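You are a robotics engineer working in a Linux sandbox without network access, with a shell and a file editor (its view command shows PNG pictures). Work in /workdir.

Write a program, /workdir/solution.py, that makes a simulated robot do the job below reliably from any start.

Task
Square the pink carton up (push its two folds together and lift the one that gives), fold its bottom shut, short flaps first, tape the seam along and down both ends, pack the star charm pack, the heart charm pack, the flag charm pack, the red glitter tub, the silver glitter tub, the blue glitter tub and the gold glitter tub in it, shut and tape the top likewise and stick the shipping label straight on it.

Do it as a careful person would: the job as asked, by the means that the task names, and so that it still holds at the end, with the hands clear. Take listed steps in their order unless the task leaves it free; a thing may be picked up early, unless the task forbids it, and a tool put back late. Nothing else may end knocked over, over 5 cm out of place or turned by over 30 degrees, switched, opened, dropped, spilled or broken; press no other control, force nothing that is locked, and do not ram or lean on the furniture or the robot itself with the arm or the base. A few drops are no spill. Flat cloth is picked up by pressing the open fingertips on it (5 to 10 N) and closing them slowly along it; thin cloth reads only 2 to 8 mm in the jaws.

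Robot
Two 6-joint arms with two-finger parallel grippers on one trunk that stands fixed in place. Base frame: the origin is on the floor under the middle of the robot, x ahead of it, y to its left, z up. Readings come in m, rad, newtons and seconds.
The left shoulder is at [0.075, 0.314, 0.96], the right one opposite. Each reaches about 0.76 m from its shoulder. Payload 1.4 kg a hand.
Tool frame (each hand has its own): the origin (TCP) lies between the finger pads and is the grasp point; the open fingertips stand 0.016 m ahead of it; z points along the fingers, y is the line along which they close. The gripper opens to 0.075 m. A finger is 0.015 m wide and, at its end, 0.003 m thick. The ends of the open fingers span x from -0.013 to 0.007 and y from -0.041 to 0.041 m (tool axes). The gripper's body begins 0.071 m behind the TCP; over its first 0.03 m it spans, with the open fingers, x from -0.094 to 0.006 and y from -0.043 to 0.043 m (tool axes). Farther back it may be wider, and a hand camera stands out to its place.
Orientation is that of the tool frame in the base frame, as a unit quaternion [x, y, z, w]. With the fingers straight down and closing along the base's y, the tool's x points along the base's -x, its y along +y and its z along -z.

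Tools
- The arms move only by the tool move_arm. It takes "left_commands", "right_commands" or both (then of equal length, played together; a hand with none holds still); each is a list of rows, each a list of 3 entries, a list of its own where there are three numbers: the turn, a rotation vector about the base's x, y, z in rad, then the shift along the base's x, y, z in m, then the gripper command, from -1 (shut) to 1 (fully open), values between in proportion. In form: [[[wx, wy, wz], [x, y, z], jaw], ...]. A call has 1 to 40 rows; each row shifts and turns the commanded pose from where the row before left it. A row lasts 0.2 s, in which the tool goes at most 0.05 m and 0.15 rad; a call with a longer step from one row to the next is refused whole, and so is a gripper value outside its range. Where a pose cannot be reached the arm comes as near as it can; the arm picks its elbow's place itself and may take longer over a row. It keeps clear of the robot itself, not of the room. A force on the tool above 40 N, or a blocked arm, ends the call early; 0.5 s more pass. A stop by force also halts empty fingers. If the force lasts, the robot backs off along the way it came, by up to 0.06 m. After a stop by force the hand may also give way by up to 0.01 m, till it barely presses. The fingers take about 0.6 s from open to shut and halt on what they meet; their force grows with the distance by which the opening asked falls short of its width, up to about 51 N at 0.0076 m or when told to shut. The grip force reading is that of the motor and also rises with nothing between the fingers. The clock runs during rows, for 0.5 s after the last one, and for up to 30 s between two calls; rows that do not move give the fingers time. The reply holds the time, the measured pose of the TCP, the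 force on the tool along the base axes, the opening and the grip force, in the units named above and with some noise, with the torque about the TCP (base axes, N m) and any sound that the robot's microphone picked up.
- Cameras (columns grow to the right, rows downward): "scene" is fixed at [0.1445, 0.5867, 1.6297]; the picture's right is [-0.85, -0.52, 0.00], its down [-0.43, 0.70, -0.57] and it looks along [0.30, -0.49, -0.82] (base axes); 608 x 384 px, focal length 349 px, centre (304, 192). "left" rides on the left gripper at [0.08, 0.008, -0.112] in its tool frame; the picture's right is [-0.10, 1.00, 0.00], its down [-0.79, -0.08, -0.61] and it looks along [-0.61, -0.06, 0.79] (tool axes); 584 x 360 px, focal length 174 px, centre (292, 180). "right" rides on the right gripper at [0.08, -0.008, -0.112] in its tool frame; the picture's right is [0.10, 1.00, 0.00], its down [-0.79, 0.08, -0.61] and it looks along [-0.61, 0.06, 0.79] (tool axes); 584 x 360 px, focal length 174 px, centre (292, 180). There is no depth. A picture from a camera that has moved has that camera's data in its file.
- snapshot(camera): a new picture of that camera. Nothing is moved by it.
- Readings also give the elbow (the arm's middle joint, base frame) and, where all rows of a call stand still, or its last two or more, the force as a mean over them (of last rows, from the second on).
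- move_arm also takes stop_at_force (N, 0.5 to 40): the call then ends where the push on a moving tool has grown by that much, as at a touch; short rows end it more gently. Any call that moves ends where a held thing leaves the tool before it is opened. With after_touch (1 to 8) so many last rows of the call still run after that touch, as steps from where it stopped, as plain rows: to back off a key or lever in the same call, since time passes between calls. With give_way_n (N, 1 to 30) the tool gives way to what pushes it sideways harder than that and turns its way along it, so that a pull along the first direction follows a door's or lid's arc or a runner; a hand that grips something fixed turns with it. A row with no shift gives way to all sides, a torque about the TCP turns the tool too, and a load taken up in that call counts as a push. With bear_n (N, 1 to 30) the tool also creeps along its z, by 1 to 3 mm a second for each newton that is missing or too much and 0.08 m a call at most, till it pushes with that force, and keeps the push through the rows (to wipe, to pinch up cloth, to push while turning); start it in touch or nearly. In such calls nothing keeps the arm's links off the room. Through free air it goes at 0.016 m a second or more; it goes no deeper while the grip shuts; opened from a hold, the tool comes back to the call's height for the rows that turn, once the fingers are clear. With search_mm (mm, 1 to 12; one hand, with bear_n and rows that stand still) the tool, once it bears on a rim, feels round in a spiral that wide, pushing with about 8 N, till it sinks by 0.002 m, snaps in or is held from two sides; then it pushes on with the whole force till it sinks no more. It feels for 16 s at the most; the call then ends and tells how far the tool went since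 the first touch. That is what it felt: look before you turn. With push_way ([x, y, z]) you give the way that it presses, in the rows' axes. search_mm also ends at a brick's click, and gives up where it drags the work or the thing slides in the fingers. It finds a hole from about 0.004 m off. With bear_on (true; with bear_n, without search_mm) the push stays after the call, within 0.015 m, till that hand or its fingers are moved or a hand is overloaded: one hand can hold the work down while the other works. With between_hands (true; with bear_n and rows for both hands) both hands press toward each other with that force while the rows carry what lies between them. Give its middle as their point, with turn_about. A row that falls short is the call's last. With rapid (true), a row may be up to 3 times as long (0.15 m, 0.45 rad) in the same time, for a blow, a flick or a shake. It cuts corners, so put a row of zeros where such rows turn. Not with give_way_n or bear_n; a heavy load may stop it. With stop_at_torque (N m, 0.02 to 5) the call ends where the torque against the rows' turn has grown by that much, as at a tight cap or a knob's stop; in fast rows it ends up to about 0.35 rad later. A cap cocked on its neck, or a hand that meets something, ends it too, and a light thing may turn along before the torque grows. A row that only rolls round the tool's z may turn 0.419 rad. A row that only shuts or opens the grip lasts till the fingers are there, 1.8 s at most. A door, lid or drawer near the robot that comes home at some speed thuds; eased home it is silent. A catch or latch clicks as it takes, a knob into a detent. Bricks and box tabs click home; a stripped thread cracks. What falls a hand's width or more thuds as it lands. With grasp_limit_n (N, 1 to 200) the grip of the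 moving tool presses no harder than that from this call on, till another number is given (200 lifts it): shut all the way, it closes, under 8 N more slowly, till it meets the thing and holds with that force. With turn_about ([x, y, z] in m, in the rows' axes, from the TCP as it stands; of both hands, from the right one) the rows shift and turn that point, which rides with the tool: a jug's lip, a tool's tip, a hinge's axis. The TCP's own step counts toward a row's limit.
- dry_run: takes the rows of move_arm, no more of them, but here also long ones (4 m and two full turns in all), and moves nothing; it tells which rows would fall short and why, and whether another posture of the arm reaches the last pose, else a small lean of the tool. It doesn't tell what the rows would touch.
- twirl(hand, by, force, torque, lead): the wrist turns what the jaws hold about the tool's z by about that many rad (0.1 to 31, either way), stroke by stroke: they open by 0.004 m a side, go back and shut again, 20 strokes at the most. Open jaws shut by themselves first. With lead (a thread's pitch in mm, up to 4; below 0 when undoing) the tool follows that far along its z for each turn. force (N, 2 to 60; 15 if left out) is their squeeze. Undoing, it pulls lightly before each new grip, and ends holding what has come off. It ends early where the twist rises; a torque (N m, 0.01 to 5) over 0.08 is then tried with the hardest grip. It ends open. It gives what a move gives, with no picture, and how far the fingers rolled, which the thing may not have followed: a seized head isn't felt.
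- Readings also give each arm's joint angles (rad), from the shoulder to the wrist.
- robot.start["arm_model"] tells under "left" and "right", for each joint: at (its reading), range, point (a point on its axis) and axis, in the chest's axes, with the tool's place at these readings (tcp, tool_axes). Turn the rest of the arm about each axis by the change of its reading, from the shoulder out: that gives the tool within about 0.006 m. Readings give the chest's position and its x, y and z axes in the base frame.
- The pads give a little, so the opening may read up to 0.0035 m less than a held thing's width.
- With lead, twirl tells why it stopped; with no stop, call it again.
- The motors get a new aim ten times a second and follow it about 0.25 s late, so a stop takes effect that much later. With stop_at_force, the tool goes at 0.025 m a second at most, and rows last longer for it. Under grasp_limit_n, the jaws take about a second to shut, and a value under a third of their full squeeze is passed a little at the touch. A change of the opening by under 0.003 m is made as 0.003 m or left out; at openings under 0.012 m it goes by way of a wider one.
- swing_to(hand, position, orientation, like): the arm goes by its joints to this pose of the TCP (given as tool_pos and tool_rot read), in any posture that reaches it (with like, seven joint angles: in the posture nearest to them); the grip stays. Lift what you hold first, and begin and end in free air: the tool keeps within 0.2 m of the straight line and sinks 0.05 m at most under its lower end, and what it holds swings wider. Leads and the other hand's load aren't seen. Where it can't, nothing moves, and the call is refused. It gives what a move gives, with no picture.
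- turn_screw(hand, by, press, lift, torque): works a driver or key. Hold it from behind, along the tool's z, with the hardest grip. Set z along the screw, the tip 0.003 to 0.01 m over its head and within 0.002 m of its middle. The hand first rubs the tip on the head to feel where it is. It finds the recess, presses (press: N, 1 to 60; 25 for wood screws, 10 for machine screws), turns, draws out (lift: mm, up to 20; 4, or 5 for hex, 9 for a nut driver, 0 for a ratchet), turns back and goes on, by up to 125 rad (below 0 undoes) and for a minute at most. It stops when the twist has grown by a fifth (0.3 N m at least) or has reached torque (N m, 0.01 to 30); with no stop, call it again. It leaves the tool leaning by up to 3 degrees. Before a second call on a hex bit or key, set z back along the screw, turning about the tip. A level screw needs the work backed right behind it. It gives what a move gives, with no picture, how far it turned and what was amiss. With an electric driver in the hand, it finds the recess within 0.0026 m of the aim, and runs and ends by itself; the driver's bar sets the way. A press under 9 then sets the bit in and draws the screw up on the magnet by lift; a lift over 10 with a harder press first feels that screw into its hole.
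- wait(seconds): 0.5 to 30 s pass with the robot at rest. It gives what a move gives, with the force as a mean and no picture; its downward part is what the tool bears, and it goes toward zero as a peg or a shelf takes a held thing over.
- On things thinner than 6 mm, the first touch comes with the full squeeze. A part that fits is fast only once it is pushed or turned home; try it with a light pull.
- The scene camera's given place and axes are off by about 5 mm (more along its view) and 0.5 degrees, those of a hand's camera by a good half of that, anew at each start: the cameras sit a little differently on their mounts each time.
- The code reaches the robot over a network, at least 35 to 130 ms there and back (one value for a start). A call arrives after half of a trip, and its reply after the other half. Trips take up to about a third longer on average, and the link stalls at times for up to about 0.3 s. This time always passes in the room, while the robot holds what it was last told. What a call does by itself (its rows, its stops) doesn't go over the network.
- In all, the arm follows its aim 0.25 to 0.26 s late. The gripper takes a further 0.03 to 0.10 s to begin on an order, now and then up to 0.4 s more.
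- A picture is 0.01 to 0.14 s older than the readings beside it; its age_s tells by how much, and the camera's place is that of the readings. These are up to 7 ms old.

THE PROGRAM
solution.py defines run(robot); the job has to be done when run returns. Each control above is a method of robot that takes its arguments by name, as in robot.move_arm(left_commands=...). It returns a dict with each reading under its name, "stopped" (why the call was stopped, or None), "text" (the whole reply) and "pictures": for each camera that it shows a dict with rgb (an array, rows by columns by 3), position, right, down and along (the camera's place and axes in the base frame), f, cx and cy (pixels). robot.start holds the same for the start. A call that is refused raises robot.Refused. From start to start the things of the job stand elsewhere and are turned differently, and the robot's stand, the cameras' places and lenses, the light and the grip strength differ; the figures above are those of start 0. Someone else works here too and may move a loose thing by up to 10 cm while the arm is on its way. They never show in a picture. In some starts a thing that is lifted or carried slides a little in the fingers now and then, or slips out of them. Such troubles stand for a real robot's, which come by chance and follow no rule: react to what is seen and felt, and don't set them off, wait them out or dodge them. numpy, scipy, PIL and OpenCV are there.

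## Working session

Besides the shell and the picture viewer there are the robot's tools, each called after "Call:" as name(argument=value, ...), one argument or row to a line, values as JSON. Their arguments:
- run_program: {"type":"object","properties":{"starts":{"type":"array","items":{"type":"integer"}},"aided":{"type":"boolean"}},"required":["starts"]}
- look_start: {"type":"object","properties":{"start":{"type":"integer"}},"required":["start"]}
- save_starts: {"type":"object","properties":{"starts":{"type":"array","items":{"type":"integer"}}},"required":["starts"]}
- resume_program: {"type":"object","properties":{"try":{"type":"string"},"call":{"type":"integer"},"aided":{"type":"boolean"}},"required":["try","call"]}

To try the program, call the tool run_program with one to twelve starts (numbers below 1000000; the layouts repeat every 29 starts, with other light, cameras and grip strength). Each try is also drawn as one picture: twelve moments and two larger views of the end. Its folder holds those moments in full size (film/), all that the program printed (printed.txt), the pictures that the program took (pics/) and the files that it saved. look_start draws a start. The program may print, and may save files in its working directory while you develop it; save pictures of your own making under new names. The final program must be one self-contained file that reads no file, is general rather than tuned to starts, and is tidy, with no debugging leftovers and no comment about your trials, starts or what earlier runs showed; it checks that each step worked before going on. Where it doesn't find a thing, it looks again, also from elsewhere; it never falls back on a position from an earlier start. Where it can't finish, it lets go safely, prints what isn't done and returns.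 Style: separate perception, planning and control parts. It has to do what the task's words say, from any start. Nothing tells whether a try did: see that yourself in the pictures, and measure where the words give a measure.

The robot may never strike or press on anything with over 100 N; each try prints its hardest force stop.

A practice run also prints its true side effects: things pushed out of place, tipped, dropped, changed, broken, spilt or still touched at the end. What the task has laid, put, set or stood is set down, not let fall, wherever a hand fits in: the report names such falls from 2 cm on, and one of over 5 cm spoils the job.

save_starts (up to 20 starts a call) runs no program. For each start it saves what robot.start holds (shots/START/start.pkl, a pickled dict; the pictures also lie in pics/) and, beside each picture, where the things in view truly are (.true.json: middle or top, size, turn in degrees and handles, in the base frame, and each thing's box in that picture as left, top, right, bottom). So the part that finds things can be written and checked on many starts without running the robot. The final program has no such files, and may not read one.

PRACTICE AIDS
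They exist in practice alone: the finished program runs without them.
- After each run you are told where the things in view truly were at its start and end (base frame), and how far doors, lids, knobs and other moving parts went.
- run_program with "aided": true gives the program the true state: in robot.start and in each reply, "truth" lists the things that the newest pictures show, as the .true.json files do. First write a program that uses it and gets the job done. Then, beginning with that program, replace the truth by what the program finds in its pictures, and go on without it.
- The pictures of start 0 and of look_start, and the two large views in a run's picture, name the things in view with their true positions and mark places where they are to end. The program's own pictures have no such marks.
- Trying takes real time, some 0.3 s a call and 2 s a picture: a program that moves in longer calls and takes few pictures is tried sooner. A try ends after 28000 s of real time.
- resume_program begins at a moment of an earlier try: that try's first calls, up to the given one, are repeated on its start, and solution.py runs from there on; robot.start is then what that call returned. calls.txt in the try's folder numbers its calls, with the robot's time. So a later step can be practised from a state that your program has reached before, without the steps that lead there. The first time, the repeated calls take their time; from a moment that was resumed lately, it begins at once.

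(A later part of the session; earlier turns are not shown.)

```bash
cd /workdir; ls; wc -l prog/*.py
```

```text
calib.pkl
calib.py
calib2.py
calib3.py
corr.pkl
dev.py
dry.py
ed.py
edges.pkl
fake.py
fake2.py
fk.py
lay.py
mont.py
pics
poses.pkl
pr.sh
prog
rect.py
runs
shots
show.py
solution.py
src
start0
t1.py
t10.py
t11.py
t12.py
t13.py
t14.py
t15.py
t16.py
t17.py
t18.py
t19.py
t2.py
t20.py
t21.py
t22.py
t23.py
t24.py
t25.py
t26.py
t27.py
t28.py
t29.py
t2b.py
t3.py
t30.py
t4.py
t5.py
t5b.py
t6.py
t7.py
t8.py
t9.py
top.py
tv.py
up.py
v
vk.py
worlds.pkl
  217 prog/a_geometry.py
  202 prog/b_things.py
  264 prog/c_sight.py
  172 prog/d_finders.py
   47 prog/e_routes.py
  307 prog/f_poses.py
  202 prog/g_rig.py
   95 prog/h_eyes.py
  176 prog/i_carry.py
  153 prog/j_folds.py
   36 prog/z_job.py
 1871 total
```

```bash
cd /workdir; cat prog/a_geometry.py prog/b_things.py
```

```text
"""Squares up a flat carton, tapes its bottom, packs it, tapes its top and labels it, with two soft arms."""
import copy
import itertools
import re
from dataclasses import dataclass, replace

import cv2
import numpy as np

# ---------------------------------------------------------------------------------------------------------------------
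# Geometry and kinematics. Lengths are in metres; angles are in degrees, except joint values and rotation vectors.
# ---------------------------------------------------------------------------------------------------------------------

HANDS = ("left", "right")
SIDE = {"left": 1.0, "right": -1.0}
OTHER = {"left": "right", "right": "left"}
X, Y, Z = np.eye(3)
DOWN = np.diag([-1.0, 1.0, -1.0])
TABLE = 0.74


def vec(*values):
    return np.array(values, float)


def unit(v):
    return np.asarray(v, float) / np.linalg.norm(v)


def sin(angle):
    return np.sin(np.radians(angle))


def cos(angle):
    return np.cos(np.radians(angle))


def bearing(v):
    return np.degrees(np.arctan2(v[1], v[0]))


def wrap(angle, period=360.0):
    return (angle + period / 2) % period - period / 2


def matrix(turn):
    return cv2.Rodrigues(np.asarray(turn, float))[0]


def rot(axis, angle):
    return matrix(np.asarray(axis, float) * np.radians(angle))


def rotvec(R):
    skew = vec(R[2, 1] - R[1, 2], R[0, 2] - R[2, 0], R[1, 0] - R[0, 1]) / 2
    return skew if np.trace(R) > 2.9999 else cv2.Rodrigues(np.ascontiguousarray(R))[0].ravel()


def frame(p=(0, 0, 0), R=None):
    T = np.eye(4)
    T[:3, 3] = p
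    if R is not None:
        T[:3, :3] = R
    return T


def twist(values):
    """The small displacement given by a shift and a rotation vector."""
    return frame(values[:3], matrix(values[3:]))


def upright(place, yaw, height=TABLE):
    return frame((place[0], place[1], height), rot(Z, yaw))


def inv(T):
    return frame(-T[:3, :3].T @ T[:3, 3], T[:3, :3].T)


def apply(T, points):
    return np.asarray(points, float) @ T[:3, :3].T + T[:3, 3]


def shifted(T, shift):
    return frame(T[:3, 3] + shift, T[:3, :3])


def backed(T, distance):
    """A tool's pose drawn back along its own z."""
    return shifted(T, -distance * T[:3, 2])


def axes(z, x=None, y=None):
    """The orientation with its z exactly and its x or y as nearly as given."""
    z = unit(z)
    x = np.cross(y, z) if x is None else np.asarray(x, float)
    x = unit(x - np.dot(x, z) * z)
    return np.column_stack([x, np.cross(z, x), z])


def pointing(yaw=0.0, pitch=0.0, roll=0.0, spin=0.0):
    """A tool's orientation: pitched forward from straight down, leant to the left by roll, turned to a yaw."""
    return rot(Z, yaw) @ rot(Y, -pitch) @ rot(X, roll) @ DOWN @ rot(Z, spin)


def blend(A, B, s):
    return frame(A[:3, 3] + s * (B[:3, 3] - A[:3, 3]), matrix(s * rotvec(B[:3, :3] @ A[:3, :3].T)) @ A[:3, :3])


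def gap(A, B):
    """Distance and angle (rad) between two poses."""
    return np.linalg.norm(B[:3, 3] - A[:3, 3]), np.linalg.norm(rotvec(B[:3, :3] @ A[:3, :3].T))


def block(low, high):
    return np.array(list(itertools.product(*zip(low, high))), float)


def drum(centre, radius, low, high, corners=24):
    around = np.linspace(0, 360, corners, endpoint=False)
    return np.array([(centre[0] + radius * cos(a), centre[1] + radius * sin(a), z) for z in (low, high) for a in around])


class Arm:
    """Closed-form kinematics of one arm; joint values as the robot reads them, without the fixed third."""

    LOW = vec(-2.583, -1.536, 0.035, -1.536, 0.035, -2.059)
    HIGH = vec(3.019, 2.059, 3.054, 1.536, 3.107, 2.059)
    UPPER, FORE, FORE_TILT = 0.264, np.hypot(0.245, 0.06), np.arctan2(0.06, 0.245)
    WRIST, TCP = 0.074, vec(0.044, 0.0, 0.1663)
    STIFFNESS = vec(320, 320, 320, 16, 14, 10.5)
    FLEX = vec(0, 0, 0, 0.009, 0.011, 0.018)
    EFFORT = vec(7, 7, 7, 2.2, 1.8, 0.8)
    AHEAD = np.array([[0.0, 0, 1], [0, 1, 0], [-1, 0, 0]])

    def __init__(self, hand):
        self.sign = -SIDE[hand]
        self.base = vec(0.06, 0.3 * SIDE[hand], 0.96)

    def links(self, q):
        """Shoulder, elbow, wrist pitch and wrist centre points, and the tool's pose."""
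        R = matrix(Z * self.sign * q[0])
        shoulder = self.base + R @ (0.02 * X)
        R = R @ matrix(Y * q[1])
        elbow = shoulder + R @ (self.UPPER * Z)
        R = R @ matrix(Y * (q[2] - np.pi / 2))
        pitch = elbow + R @ vec(0.245, 0, 0.06)
        R = R @ matrix(Y * q[3])
        centre = pitch + R @ (self.WRIST * X)
        R = R @ matrix(Z * self.sign * (np.pi / 2 - q[4])) @ matrix(X * self.sign * q[5]) @ self.AHEAD
        return shoulder, elbow, pitch, centre, frame(centre + R @ self.TCP, R)

    def pose(self, q):
        return self.links(q)[-1]

    def jacobian(self, q):
        shoulder, elbow, pitch, centre, T = self.links(q)
        level = vec(-np.sin(self.sign * q[0]), np.cos(q[0]), 0)
        wrist = np.cross(level, unit(centre - pitch))
        pivots = np.array([self.base, shoulder, elbow, pitch, centre, centre])
        turns = np.array([self.sign * Z, level, level, level, self.sign * wrist, self.sign * T[:3, 2]])
        return np.hstack([np.cross(turns, T[:3, 3] - pivots), turns]).T

    def torques(self, q, point, force):
        """The joint torques of a force at a point of the tool."""
        return self.jacobian(q).T @ np.r_[force, np.cross(self.pose(q)[:3, :3] @ point, force)]

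    def sag(self, q):
        """How far the wrist bends under the hand's own weight, unseen by the motors."""
        return self.FLEX * self.torques(q, vec(-0.03, 0, -0.09), -9.5 * Z)

    def solve(self, T):
        """Joint values for a pose and the least room (rad) they have to their ends; negative if out of reach."""
        R = T[:3, :3]
        w = T[:3, 3] - R @ self.TCP - self.base
        heading = np.arctan2(w[1], w[0])
        M = matrix(-heading * Z) @ R @ self.AHEAD.T
        pitch = np.arctan2(-M[2, 0], M[0, 0])
        yaw = np.arcsin(min(1.0, max(-1.0, M[1, 0])))
        roll = np.arctan2(-M[1, 2], M[1, 1])
        if pitch < -np.pi / 2:
            pitch += 2 * np.pi
        r = np.hypot(w[0], w[1]) - 0.02 - self.WRIST * np.cos(pitch)
        h = w[2] + self.WRIST * np.sin(pitch)
        cosine = (r * r + h * h - self.UPPER ** 2 - self.FORE ** 2) / (2 * self.UPPER * self.FORE)
        bend = np.arccos(min(1.0, max(-1.0, cosine)))
        q2 = np.arctan2(r, h) - np.arctan2(self.FORE * np.sin(bend), self.UPPER + self.FORE * np.cos(bend))
        q3 = bend + self.FORE_TILT
        q = vec(self.sign * heading, q2, q3, pitch - q2 - q3 + np.pi / 2, np.pi / 2 - self.sign * yaw, self.sign * roll)
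        room = min((q - self.LOW).min(), (self.HIGH - q).min(), bend - 0.1)
        return q, (room if cosine < 1 else 0.9 - cosine)

    def displaced(self, T, change):
        """The pose that the tool has when the joints differ by this much from those that give T."""
        q = self.solve(T)[0]
        return self.pose(q + change) @ inv(self.pose(q)) @ T


ARMS = {hand: Arm(hand) for hand in HANDS}


@dataclass
class Bias:
    """How the truth differs from an arm's readings: joint offsets, a shift, and the camera's place on the tool."""

    arm: Arm
    mount: np.ndarray
    offsets: np.ndarray
    shift: np.ndarray

    def true(self, read, change=0.0):
        q = self.arm.solve(read)[0]
        return shifted(self.arm.displaced(read, self.offsets + self.arm.sag(q) + change), self.shift)

    def read(self, true, change=0.0):
        T = shifted(true, -self.shift)
        return self.arm.displaced(T, change - self.offsets - self.arm.sag(self.arm.solve(T)[0]))
from a_geometry import *

# ---------------------------------------------------------------------------------------------------------------------
# Models of the robot's hands and of the things of the job
# ---------------------------------------------------------------------------------------------------------------------

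TIP = vec(0.0, 0.0, 0.016)
TIP_CORNERS = block((-0.008, -0.003, 0.016), (0.007, 0.003, 0.016))[::2]
HAND_BALLS = np.array([(-0.035, 0.0, -0.052, 0.036), (-0.044, 0.0, -0.1, 0.052), (-0.044, 0.0, -0.14, 0.045),
                       (0.03, 0.0, -0.125, 0.022), (0.085, 0.0, -0.12, 0.028)])
FINGER_BALLS = np.array([(-0.002, 0.002, 0.009, 0.008), (-0.008, 0.005, -0.008, 0.014), (-0.02, 0.006, -0.03, 0.023)])


def balls(hand, q, opening, load=()):
    """Spheres (x, y, z, radius) that wrap a forearm, its hand and what it carries."""
    _, elbow, pitch, centre, T = ARMS[hand].links(q)
    fingers = [(FINGER_BALLS + [0, opening / 2, 0, 0]) * [1, side, 1, 1] for side in (1, -1)]
    local = np.vstack([HAND_BALLS, *fingers, np.reshape(load, (-1, 4))])
    arm = [[*(elbow + s * (pitch - elbow)), 0.045] for s in np.linspace(0, 1, 5)] + [[*centre, 0.045]]
    return np.vstack([np.column_stack([apply(T, local[:, :3]), local[:, 3]]), arm])


def finger_parts(opening):
    """The two fingers as a camera sees them, each in two convex pieces, in the tool's frame."""
    def section(depth, thickness):
        return block((-0.008 - 0.93 * depth, 0.0006, 0.016 - depth), (0.004, thickness, 0.016 - depth))[::2]

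    tip, middle, root = section(0, 0.003), section(0.025, 0.0077), section(0.062, 0.023)
    return [(np.vstack(ends) + Y * opening / 2) * [1, side, 1] for side in (1, -1) for ends in ((tip, middle), (middle, root))]


def hand_parts(opening):
    roots = [block((-0.07, opening / 2, -0.072), (0.0, opening / 2 + 0.024, -0.046)) * [1, side, 1] for side in (1, -1)]
    body = [block((-0.094, -0.05, -0.095), (-0.004, 0.05, -0.062)), block((-0.075, -0.03, -0.15), (-0.01, 0.03, -0.09))]
    return finger_parts(opening) + roots + body


class Solid:
    """A box-shaped obstacle between two corners given in a frame."""

    def __init__(self, T, low, high):
        self.pose, self.back, self.low, self.high = T, inv(T), np.array(low, float), np.array(high, float)

    def corners(self):
        return apply(self.pose, block(self.low, self.high))

    def distance(self, points):
        p = apply(self.back, points)
        beyond = np.maximum(self.low - p, p - self.high)
        return np.linalg.norm(np.maximum(beyond, 0), axis=-1) + np.minimum(beyond.max(-1), 0)


LONG, SHORT, WALL, FLAP, BOARD, SLOT = 0.22, 0.15, 0.102, 0.076, 0.0037, 0.003
SIDES = ("left", "right", "near", "far")


@dataclass(frozen=True)
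class Carton:
    """The carton. Its frame lies in the rim of the end being worked on, x along the long walls, z out of that end.

    Standing, that end is up and `place` is under its middle; lying, it faces the robot at a yaw of -90 and `place`
    is the middle of the lower wall. `lean` is how far the short walls are from square, nearly 90 when it is flat.
    """

    place: tuple
    yaw: float
    lean: float = 0.0
    standing: bool = True
    floored: bool = False
    flaps: tuple = (0.0, 0.0, 0.0, 0.0)

    def folded(self, **angles):
        return replace(self, flaps=tuple(angles.get(side, angle) for side, angle in zip(SIDES, self.flaps)))

    def angle(self, side):
        return self.flaps[SIDES.index(side)]

    def across(self):
        return vec(sin(self.lean), cos(self.lean), 0)

    def depth(self):
        return WALL + (BOARD / 2 if self.floored else FLAP)

    def frame(self):
        if self.standing:
            return upright(self.place, self.yaw, TABLE + self.depth())
        lower = upright(self.place, self.yaw, TABLE + BOARD) @ frame(R=rot(X, 90))
        return lower @ frame(self.across() * SHORT / 2 + Z * WALL / 2)

    def hinge(self, side):
        """The frame of a wall's upper hinge in the carton's own: y out of the wall, z along the open flap."""
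        sign = 1 if side in ("left", "far") else -1
        if side in ("left", "right"):
            return frame(sign * (self.across() * SHORT / 2 + BOARD / 2 * Y), axes(Z, y=sign * Y))
        normal = sign * np.cross(self.across(), Z)
        return frame(sign * LONG / 2 * X + BOARD / 2 * normal - 0.004 * Z, axes(Z, y=normal))

    def flap(self, side, angle=None):
        """The frame of a flap folded inward by an angle: y out of its outer face, z from its hinge to its edge."""
        return self.frame() @ self.hinge(side) @ frame(R=rot(X, self.angle(side) if angle is None else angle))

    def parts(self):
        """The corners of the walls, of the flaps at the working end and of those at the other, four of each."""
        walls, upper, lower, whole = [], [], [], self.frame()
        for side, angle in zip(SIDES, self.flaps):
            hinge = whole @ self.hinge(side)
            half, height = (LONG / 2, WALL) if side in ("left", "right") else (SHORT / 2, WALL - 0.008)
            flap = block((SLOT - half, -BOARD / 2, 0), (half - SLOT, BOARD / 2, FLAP))
            walls.append(apply(hinge, block((-half, -BOARD / 2, -height), (half, BOARD / 2, 0))))
            upper.append(apply(hinge @ frame(R=rot(X, angle)), flap))
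            lower.append(apply(hinge @ frame(-height * Z, rot(X, 90 if self.floored else 180)), flap))
        return walls + upper + lower

    def upper_face(self):
        """The faces that are up while the carton lies flat."""
        return [part[[2, 3, 6, 7]] for part in self.parts()[::2]]

    def solid(self):
        points = apply(inv(self.frame()), np.vstack(self.parts()))
        return Solid(self.frame(), points.min(0), points.max(0))


def disc(u, v):
    return np.hypot(u, v)


def square(u, v):
    return np.maximum(abs(u), abs(v))


def oblong(u, v):
    return np.maximum(abs(u) - 0.015, abs(v))


@dataclass(frozen=True)
class Kind:
    """A thing that is known by its top: its height, half its width, and rings (from, to, colour) round its middle."""

    name: str
    height: float
    half: float
    shape: object
    zones: tuple
    symmetry: float = 0.0


def pack(name, ground, emblem):
    zones = (-1, 0.008, emblem), (0.018, 0.0235, ground), (0.0235, 0.0265, "edge"), (0.027, 0.032, "not " + ground)
    return Kind(name + " charm pack", 0.026, 0.025, square, zones, 90.0)


def tub(name, lid):
    zones = (0.009, 0.015, lid), (0.017, 0.02, "pale"), (0.019, 0.022, "edge"), (0.023, 0.028, "not pale")
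    return Kind(name + " glitter tub", 0.036, 0.02, disc, zones + ((0.021, 0.026, "not " + lid),))


GOODS = (pack("star", "teal", "pale"), pack("heart", "cream", "red"), pack("flag", "charcoal", "red"),
         tub("red", "red"), tub("silver", "white"), tub("blue", "blue"), tub("gold", "yellow"))
LABEL = Kind("shipping label", 0.075, 0.045, oblong,
             ((-1, 0.022, "pale"), (0.025, 0.029, "white"), (0.0285, 0.0315, "edge"), (0.032, 0.038, "not pale")), 180.0)
ROLL = Kind("tape roll", 0.053, 0.051, disc, ((0.01, 0.027, "blue"), (0.036, 0.048, "orange"), (0.049, 0.053, "edge")))


@dataclass(frozen=True)
class Thing:
    kind: Kind
    place: np.ndarray
    yaw: float = 0.0

    def solid(self):
        half = self.kind.half
        return Solid(upright(self.place, self.yaw), (-half, -half, 0), (half, half, self.kind.height))


def feeder(label):
    """The box that holds the label out toward the robot, and the label's free end."""
    T = upright(label.place, wrap(label.yaw, 180))
    return [Solid(T, (-0.022, -0.06, 0), (0.1, 0.06, LABEL.height)), Solid(T, (-0.046, -0.031, 0.068), (0, 0.031, 0.08))]


class Gun:
    """The tape gun in its own frame: x from the handle toward the roller, z along the roll's axis, up as it lies."""

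    HEIGHT, WEIGHT, WIDTH = TABLE + 0.029, 3.6, 0.023
    HUB, ROLLER, BALANCE, HANDLE_Y = vec(0.036, 0.0115, 0), vec(0.1435, -0.0525, 0), vec(0.03, 0, 0), -0.017
    BALLS = np.array([(0.036, 0.0115, 0, 0.058), (0.135, -0.045, 0, 0.034), (0.09, -0.02, 0, 0.04),
                      *[(x, -0.017, 0, 0.02) for x in (-0.05, -0.08, -0.11, -0.14)]])
    ROLL = drum(HUB, 0.052, -0.0245, 0.0245)
    HANDLE = np.vstack([block((-0.153, -0.017 - y, -z), (-0.028, -0.017 + y, z)) for y, z in ((0.011, 0.01), (0.005, 0.016))])

    @classmethod
    def parts(cls, G):
        return {"orange": [apply(G, cls.ROLL)], "blue": [apply(G, cls.HANDLE)]}

    @classmethod
    def spheres(cls, G):
        return np.column_stack([apply(G, cls.BALLS[:, :3]), cls.BALLS[:, 3]])

    @staticmethod
    def solids(G):
        return [Solid(G, (-0.016, -0.04, -0.029), (0.088, 0.063, 0.029)), Solid(G, (0.08, -0.063, -0.029), (0.154, 0, 0.029)),
                Solid(G, (-0.153, -0.029, -0.029), (0.0, -0.005, 0.017))]
```

```bash
cd /workdir; cat prog/e_routes.py prog/f_poses.py
```

```text
from d_finders import *

# ---------------------------------------------------------------------------------------------------------------------
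# Planning: ways through free air
# ---------------------------------------------------------------------------------------------------------------------

TABLE_TOP = Solid(frame(), (0.1, -1.5, 0.0), (1.5, 1.5, TABLE))
STAND = [Solid(frame(), (-0.5, -0.5, 0.0), (0.165, 0.5, 0.89)), Solid(frame(), (-0.3, -0.37, 0.0), (0.13, 0.37, 1.04))]
FURNITURE = [TABLE_TOP, *STAND]
ROW_SHIFT, ROW_TURN = 0.041, 0.123


def clearance(own, solids, other=None):
    """The least room between spheres and the solids or another set of spheres."""
    least = min((solid.distance(own[:, :3]) - own[:, 3]).min() for solid in solids)
    if other is not None:
        apart = np.linalg.norm(own[:, None, :3] - other[:, :3], axis=2) - own[:, 3:] - other[:, 3]
        least = min(least, apart.min())
    return least


def route(hand, start, goal, solids, opening, load=(), other=None, margin=0.03):
    """Poses that lead from start to goal by the joints, with the arm raised as much as the obstacles ask for,
    and how much of the wanted room is missing on the way."""
    arm = ARMS[hand]
    a, b = arm.solve(start)[0], arm.solve(goal)[0]

    def free(q):
        return clearance(balls(hand, q, opening, load), solids, other)

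    s = np.linspace(0, 1, 33)
    first, last = min(margin, free(a) - 0.002), min(margin, free(b) - 0.002)
    wanted = np.minimum(np.interp(s, [0.05, 0.2], [first, margin]), np.interp(s, [0.8, 0.95], [margin, last]))
    missing, way = np.inf, None
    for rise, delay in [(0, 0)] + list(itertools.product((0.07, 0.14, 0.22, 0.32, 0.45, 0.6), (0, 0.2))):
        along = np.clip((s - delay) / (1 - 2 * delay), 0, 1)
        path = a + np.outer(along * along * (3 - 2 * along) if delay else along, b - a)
        path[:, 1] -= rise * np.sin(np.pi * s).clip(0) ** 0.7
        short = max(room - free(q) for room, q in zip(wanted, path))
        if short < missing - 0.002:
            missing, way = short, path
        if missing <= 0:
            break
    poses = [arm.pose(q) for q in way]
    length = np.cumsum([0] + [max(shift / ROW_SHIFT, turn / ROW_TURN) for shift, turn in map(gap, poses, poses[1:])])
    marks = np.linspace(0, length[-1], int(np.ceil(length[-1])) + 1)[1:-1]
    return [arm.pose(vec(*(np.interp(mark, length, joint) for joint in way.T))) for mark in marks] + [goal], missing
from e_routes import *

# ---------------------------------------------------------------------------------------------------------------------
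# Planning: where the hands look from, and where things are put
# ---------------------------------------------------------------------------------------------------------------------

REST = {hand: frame((0.3, 0.42 * SIDE[hand], 0.98), pointing(0, 20)) for hand in HANDS}
# Joint values that show the flat carton under widely different turns of each wrist joint.
CALIBRATION = {"left": [(0.72, -0.03, 2.58, -0.67, 1.26, -1.58), (0.38, -0.25, 2.28, 0.17, 0.86, -0.66),
                        (0.14, 0.72, 1.28, 1.02, 0.6, 0.34), (1.02, 0.94, 1.03, 0.26, 1.57, 1.59),
                        (0.5, 0.13, 2.58, -0.6, 1.26, 1.69), (1.03, 0.69, 0.9, 1.17, 2.18, 0.06),
                        (1.14, 1.27, 0.67, 0.06, 2.15, -0.92)],
               "right": [(-0.32, 0.02, 2.58, -0.75, 1.69, -1.56), (-0.66, 0.07, 2.07, 0.48, 1.0, -0.82),
                         (-0.91, 0.63, 1.66, 0.93, 0.44, -0.46), (-0.12, 0.66, 1.41, 1.22, 1.03, 0.39),
                         (1.06, 0.61, 1.61, 0.93, 2.56, -0.74), (0.86, 0.36, 1.88, 0.77, 2.56, 1.1),
                         (0.6, 0.0, 2.57, -0.64, 1.84, 1.56)]}
OVER_GOODS = [frame((x, 0.12, z), pointing(0, pitch)) for x, z, pitch in ((0.32, 0.92, 0), (0.46, 0.92, 12), (0.56, 0.93, 26))]
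OVER_GUN = [frame((x, -0.56, 0.95), pointing(-20, pitch)) for x, pitch in ((0.36, 8), (0.5, 24))]
UNSURVEYED = FURNITURE + [Solid(frame(), (0.2, -1, 0), (1, 1, 0.83)), Solid(frame(), (0.6, -0.6, 0), (1, 0.1, 1.05))]
HOVER = 0.07 * Z


@dataclass
class Scene:
    """What is known of the table. `goods` holds what is still to be packed; `gun` is None while it is in the hand."""

    carton: Carton
    goods: dict
    gun: np.ndarray
    label: Thing
    front: float
    clutter: list

    def solids(self, *without):
        """All obstacles but the named ones."""
        named = {"table": [TABLE_TOP], "carton": [self.carton.solid()], "gun": [] if self.gun is None else Gun.solids(self.gun)}
        named.update((kind, [thing.solid()]) for kind, thing in self.goods.items())
        return STAND + self.clutter + [solid for name in named if name not in without for solid in named[name]]

    def bench(self):
        """The place, within reach of both hands, at which the carton is worked on."""
        return vec(np.clip(self.front + 0.145, 0.42, 0.5), -0.165)

    def working_room(self):
        """What the carton sweeps as it is turned round and over."""
        return [Solid(upright(self.bench(), 0), (-x, -y, 0), (x, y, 0.2)) for x, y in ((0.15, 0.13), (0.09, 0.165))]


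def room(hand, *poses):
    return min(ARMS[hand].solve(T)[1] for T in poses)


def spheres_at(hand, T, opening, load=()):
    return balls(hand, ARMS[hand].solve(T)[0], opening, load)


def swept(hand, poses, opening, below=0.05):
    """Boxes round those parts of a hand that come down among the things on the table."""
    low = [ball for T in poses for ball in spheres_at(hand, T, opening) if ball[2] - ball[3] < TABLE + below]
    return [Solid(upright(ball, 0), (-ball[3], -ball[3], 0), (ball[3], ball[3], 0.1)) for ball in low]


def merit(hand, poses, solids, opening, enough=0.012):
    """How comfortable poses are: 1 when they are well within reach and clear of the solids, under 0 when they are not."""
    reach = room(hand, *poses) / 0.25 - 0.2
    if reach < 0:
        return reach - 10
    free = min(clearance(spheres_at(hand, T, opening), solids) for T in poses) / enough + 0.4
    return min(reach, 1) * min(free, 1) if free > 0 else free


def eye(target, distance, R):
    """The pose in which a hand's camera sees a point from a distance, clear of its own fingers."""
    return frame(np.asarray(target) - R @ (vec(0.08, 0, -0.112) + distance * vec(-sin(12), 0, cos(12))), R)


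def vantage(hand, carton, solids):
    """A pose from which a hand sees the whole carton from its own side."""
    target = np.vstack(carton.parts()).mean(0)
    options = [eye(target, distance, pointing(-SIDE[hand] * yaw, pitch))
               for distance in (0.38, 0.42, 0.34) for pitch in (35, 45, 25) for yaw in (60, 50, 70, 40)]
    return max(options, key=lambda T: merit(hand, [T], solids, 0.075, 0.06))


def opening_for(thing):
    return min(2 * thing.kind.half + 0.024, 0.075)


def hover(T):
    """Above a grasp, and for a slanting one somewhat nearer."""
    return shifted(T, HOVER - 0.02 * T[:3, 2] * [1, 1, 0])


def comfort(hand, thing, T, solids):
    return merit(hand, [T, hover(T)], solids, opening_for(thing))


def best_grasp(hand, thing, solids):
    """The most comfortable way to take a thing from above by two opposite sides, and its merit.

    Far things are taken with the hand slanting, nearer than by their middle, and if need be a little askew.
    """
    yaws = sorted(wrap(thing.yaw + np.arange(0, 360, thing.kind.symmetry or 15)), key=lambda yaw: abs(yaw + 25 * SIDE[hand]))
    best = -np.inf, None
    for pitch, askew, worth in ((12, 0, 1), (0, 0, 1), (24, 0, 1), (-15, 0, 1), (36, 0, 0.95), (44, 0, 0.9), (50, 0, 0.8),
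                                (50, 12, 0.5), (50, -12, 0.5)):
        short = (thing.kind.half - 0.016) * (pitch > 45)
        for yaw in yaws:
            if best[0] < worth:
                T = upright(thing.place, yaw + askew) @ frame((-short, 0, 0.0225), pointing(0, pitch))
                value = comfort(hand, thing, T, solids)
                best = max(best, (min(value, value * worth), T), key=lambda option: option[0])
    return best[::-1]


def best_release(hand, thing, grasp, places, solids, fits):
    """Where among the places a thing held in a grasp is best set down: the thing as it then stands, and the pose."""
    held, best = inv(upright(thing.place, thing.yaw)) @ grasp, (0.0, None, None)
    for rank, place in enumerate(places):
        worth = 1 - 0.5 * rank / len(places)
        for turn in (0, 20, -20, 40, -40, 60, -60):
            there, T = Thing(thing.kind, place, thing.yaw + turn), upright(place, thing.yaw + turn) @ held
            if best[0] < worth and (value := worth * comfort(hand, there, T, solids)) > best[0]:
                best = max(best, (value * fits(there), there, T), key=lambda option: option[0])
    return best[1:]


def footprint(thing):
    return np.array([[*thing.place, TABLE + 0.02, thing.kind.half * (1.3 if thing.kind.symmetry else 1)]])


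def free_places(thing, scene, wanted, keep_out):
    """Places on the table with room round them, from the nearest to the one wanted on."""
    places = grid((scene.front + 0.055, -0.1), (scene.front + 0.37, 0.45), TABLE + 0.02, 0.015).reshape(-1, 3)
    size = footprint(thing)[0, 3]
    free = np.min([solid.distance(places) for solid in scene.solids("table", thing.kind)], 0) - size
    allowed = np.min([solid.distance(places) for solid in keep_out], 0) > size + 0.008
    cost = np.linalg.norm(places[:, :2] - wanted, axis=1) + 10 * (0.03 - free).clip(0)
    return [places[k, :2] for k in np.argsort(cost) if allowed[k] and free[k] > 0.01][:60]


def gun_grip(way):
    """The tool in the gun's frame: for carrying with a given pitch, or for taping with the camera over the roll."""
    return frame((-0.055, Gun.HANDLE_Y, -0.006), pointing(180, -28) if way == "taping" else pointing(0, way))


def gun_merit(G, way, scene):
    T = G @ gun_grip(way)
    return merit("right", [T, hover(T)], scene.solids("table", "gun"), 0.06)


def gun_berth(scene, way, taping, keep_out):
    """A place to which the gun can be carried in a grip, out of the way, and if asked for, be taken up for taping."""
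    solids, best = scene.solids("table", "gun") + keep_out, (0.3, None)
    dispenser = Solid(upright((scene.front + 0.27, scene.gun[1, 3] - 0.15), 0), (0, -1, 0), (1, 0, 0.1))
    for x, y, yaw in itertools.product(np.arange(0.03, 0.2, 0.02), np.arange(-0.8, -0.42, 0.02), range(-10, 60, 5)):
        G = upright((scene.front + x, y), yaw, Gun.HEIGHT) @ inv(frame(gun_grip(0)[:3, 3] * [1, 1, 0]))
        if room("right", G @ gun_grip("taping" if taping else way)) > 0.2:
            value = min(clearance(Gun.spheres(G), solids + [dispenser]) / 0.03, 1 - 0.3 * gap(G, scene.gun)[0])
            if value > best[0]:
                value *= min(gun_merit(G, grip, scene) for grip in (way, "taping")[:1 + taping])
                best = (value, G) if value > best[0] else best
    return best[1]


# ---------------------------------------------------------------------------------------------------------------------
# Planning: the hands on the carton
# ---------------------------------------------------------------------------------------------------------------------


def fingertip(p, R, at=(0.0, 0.0)):
    """The pose that brings a point of the fingertips' end to p."""
    return frame(p, R) @ frame(-TIP - vec(*at, 0))


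def touching(p, normal, R):
    """The pose in which the shut fingertips touch a surface at p."""
    return fingertip(p - min((TIP_CORNERS - TIP) @ R.T @ normal) * normal, R)


class Folds:
    """Poses at the two folds of the lying carton, by y and z across it; the right fingers cradle theirs as it rises."""

    LEFT, RIGHT, CRADLE, ARM = LONG / 2 + 0.002, -LONG / 2 - SHORT - 0.002, 0.05, SHORT + 0.002

    def __init__(self, carton):
        self.frame = upright(carton.place, carton.yaw + 90)
        self.across, self.hinge = self.frame[:3, 1], vec(-LONG / 2, 0.003)
        self.x, self.pitch, self.ease = np.interp(carton.place[0], [0.35, 0.5], [0.03, -0.02]), 20.0, 0.0
        while self.pitch < 40 and room("left", shifted(self.left(), HOVER)) < 0.25:
            self.pitch += 2
        while self.ease < 1.2 and room("right", shifted(self.right(), HOVER), self.lifting(60)[0]) < 0.12:
            self.ease += 0.1

    def left(self):
        """The left fingertip on the table beside its fold."""
        return self.frame @ fingertip((self.x, self.LEFT + 0.01, 0), pointing(15, self.pitch, -38), (0.007, -0.003))

    def right(self, y=RIGHT - 0.012, z=0.005, angle=0.0):
        """The corner of the right hand's lower finger at a point: to begin with, as high as the notch in the fold."""
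        risen = ramp(angle, 25, 75)
        R = pointing((12 - 8 * self.ease) * (1 - risen), 25 + 2 * self.ease - 10 * risen * (1 - self.ease), self.roll(angle))
        return self.frame @ fingertip((self.x, y, z), R, (-0.008, -self.CRADLE / 2))

    def roll(self, angle):
        return np.interp(angle, [20, 60, 90, 145], vec(35, 45, 45, 20) - self.ease * vec(9, 7, 0, 0))

    def room(self):
        """What the two hands take up beside the folds."""
        return swept("left", [self.left(), shifted(self.left(), 0.02 * self.across)], 0) + \
            swept("right", [self.right(), shifted(self.right(), -0.02 * self.across)], self.CRADLE, 0.075)

    def feel(self, T):
        """Takes the place of the hinge from the pose in which the right finger touches its fold."""
        fold = apply(inv(self.frame) @ T, TIP + [-0.008, -self.CRADLE / 2, 0])[1:]
        self.hinge = fold + self.ARM * vec(cos(2), -sin(2))

    def lifting(self, angle, out=0.0):
        """The right hand's pose and push when its wall stands at an angle to the table."""
        fold = self.hinge + self.ARM * vec(-cos(angle), sin(angle))
        risen, roll = ramp(angle, 25, 75), self.roll(angle)
        depth = risen * self.CRADLE / 2 / np.tan(np.radians(max(angle, 90) / 2)) - out
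        p = fold + depth * vec(sin(roll), -cos(roll)) - ramp(angle, 60, 90) * self.CRADLE / 2 * vec(cos(roll), sin(roll))
        way = unit(vec(0, *(self.hinge + [LONG, 0] - fold)) if angle <= 100 else vec(0, 0.3, -1))
        return self.right(*p, angle), self.frame[:3, :3] @ way * np.interp(angle, [12, 30, 60, 100, 110], [20, 10, 4, 4, 6])


FLAP_GRIP = frame((-0.055, 0, 0), axes(X, y=-Z))


def upper_flap_grip(carton):
    """Poses in which the right hand takes the near flap of the lying carton's upper wall and bends it up."""
    edge = apply(carton.flap("left"), (0, 0, FLAP))
    R = rot(Z, carton.yaw + 90) @ rot(Y, 50) @ FLAP_GRIP[:3, :3]
    around = frame(edge + 0.018 * R[:, 2] - 0.02 * R[:, 1], R)
    return backed(around, 0.06), around, frame(edge + 0.02 * R[:, 2] + rot(Z, carton.yaw + 90) @ vec(0.012, 0, 0.05), R)


def standing_grip(carton, flare, inward, rise):
    """The hand on that same flap, now the standing carton's right one."""
    hinge = carton.frame() @ frame((0, inward - SHORT / 2 - BOARD / 2, 0.003 + rise))
    return hinge @ frame(R=rot(Z, -90) @ rot(Y, 90 + flare)) @ FLAP_GRIP


def partway(carton, goal, s):
    return replace(carton, place=carton.place + s * (goal.place - carton.place), yaw=carton.yaw + s * (goal.yaw - carton.yaw))


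def hinge_axes(carton, side):
    """A wall's outward normal, and the direction along it that leads away from the robot."""
    F = carton.flap(side, 0)
    return F[:3, 1], F[:3, 0] * np.sign(F[0, 0])


def on_flap(carton, side, angle, R, reach, along, out=0.0):
    """The shut fingertips on a flap's outer face, so far from its hinge and so far along it."""
    F = carton.flap(side, angle)
    return touching(apply(F, (0, BOARD / 2 + out, reach)) + along * hinge_axes(carton, side)[1], F[:3, 1], R)


def ramping(carton, side, angle, out=0.0):
    """The sloping flank of the right hand's shut fingers on the edge of a short flap: it bears down on it steeply."""
    normal, along = hinge_axes(carton, side)
    R = axes(-Z + 0.36 * (along + normal), x=normal - 0.25 * along * (side == "near"))
    F, flank = carton.flap(side, angle), R @ vec(-sin(43), 0, -cos(43))
    up = flank / np.linalg.norm(flank - (flank @ along) * along) if flank @ F[:3, 1] < 0 else F[:3, 2]
    lift = BOARD / 2 + out + max(0, -0.015 * R[:, 0] @ F[:3, 1])
    return fingertip(apply(F, (0, lift, FLAP - 0.001)) - 0.011 * up, R, (-0.008, 0))


def overbending(carton, hand, angle, out=0.0):
    """A hand's shut fingertips on the short flap at its own side."""
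    side, lean, forward, offset = ("near", 0.65, 0.53, 0.025) if hand == "left" else ("far", 0.47, 0.32, 0.01)
    normal, along = hinge_axes(carton, side)
    R = axes(-Z - lean * normal + forward * along, x=normal - 0.3 * along * (hand == "left"))
    return on_flap(carton, side, angle, R, 0.062, offset, out)


def between_flaps(carton, height, across=-0.028, lean=22):
    """The right hand's fingertips in the gap between the short flaps, opening toward them."""
    return carton.frame() @ fingertip((0, across, height), axes(vec(0, sin(lean), -cos(lean)), x=-Y))


def flap_grip(carton, angle, back=0.0):
    """The left hand gripping the long flap at its side by the near end."""
    F, along = carton.flap("left", angle), carton.frame()[:3, 0]
    z = sin(55) * along - cos(55) * F[:3, 2]
    return frame(apply(F, 0.05 * Z) - 0.085 * along - back * z, axes(z, x=-along))


def flap_push(carton, side, angle):
    """The force that holds a long flap at an angle against the spring of its crease."""
    return -carton.flap(side, angle)[:3, 1] * max(0.0, 0.113 * angle + 1.2)


def pressing(carton, side, angle, along, out=0.0):
    """A hand's shut fingertips on the long flap at its own side."""
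    if side == "left":
        R = pointing(carton.yaw - 18, np.interp(angle, [35, 90], [52, 40]))
    else:
        R = pointing(carton.yaw + 15, 20, np.interp(angle, [0, 90], [42, 35]))
    return on_flap(carton, side, angle, R, np.interp(angle, [40, 90], [0.063, 0.058]), along, out)


def astride(carton, along, height=0.0):
    """The left hand's open fingertips on both long flaps of the shut end."""
    return carton.frame() @ fingertip((along, 0, BOARD / 2 + height), pointing(-12, 37), (0.007, 0))
```

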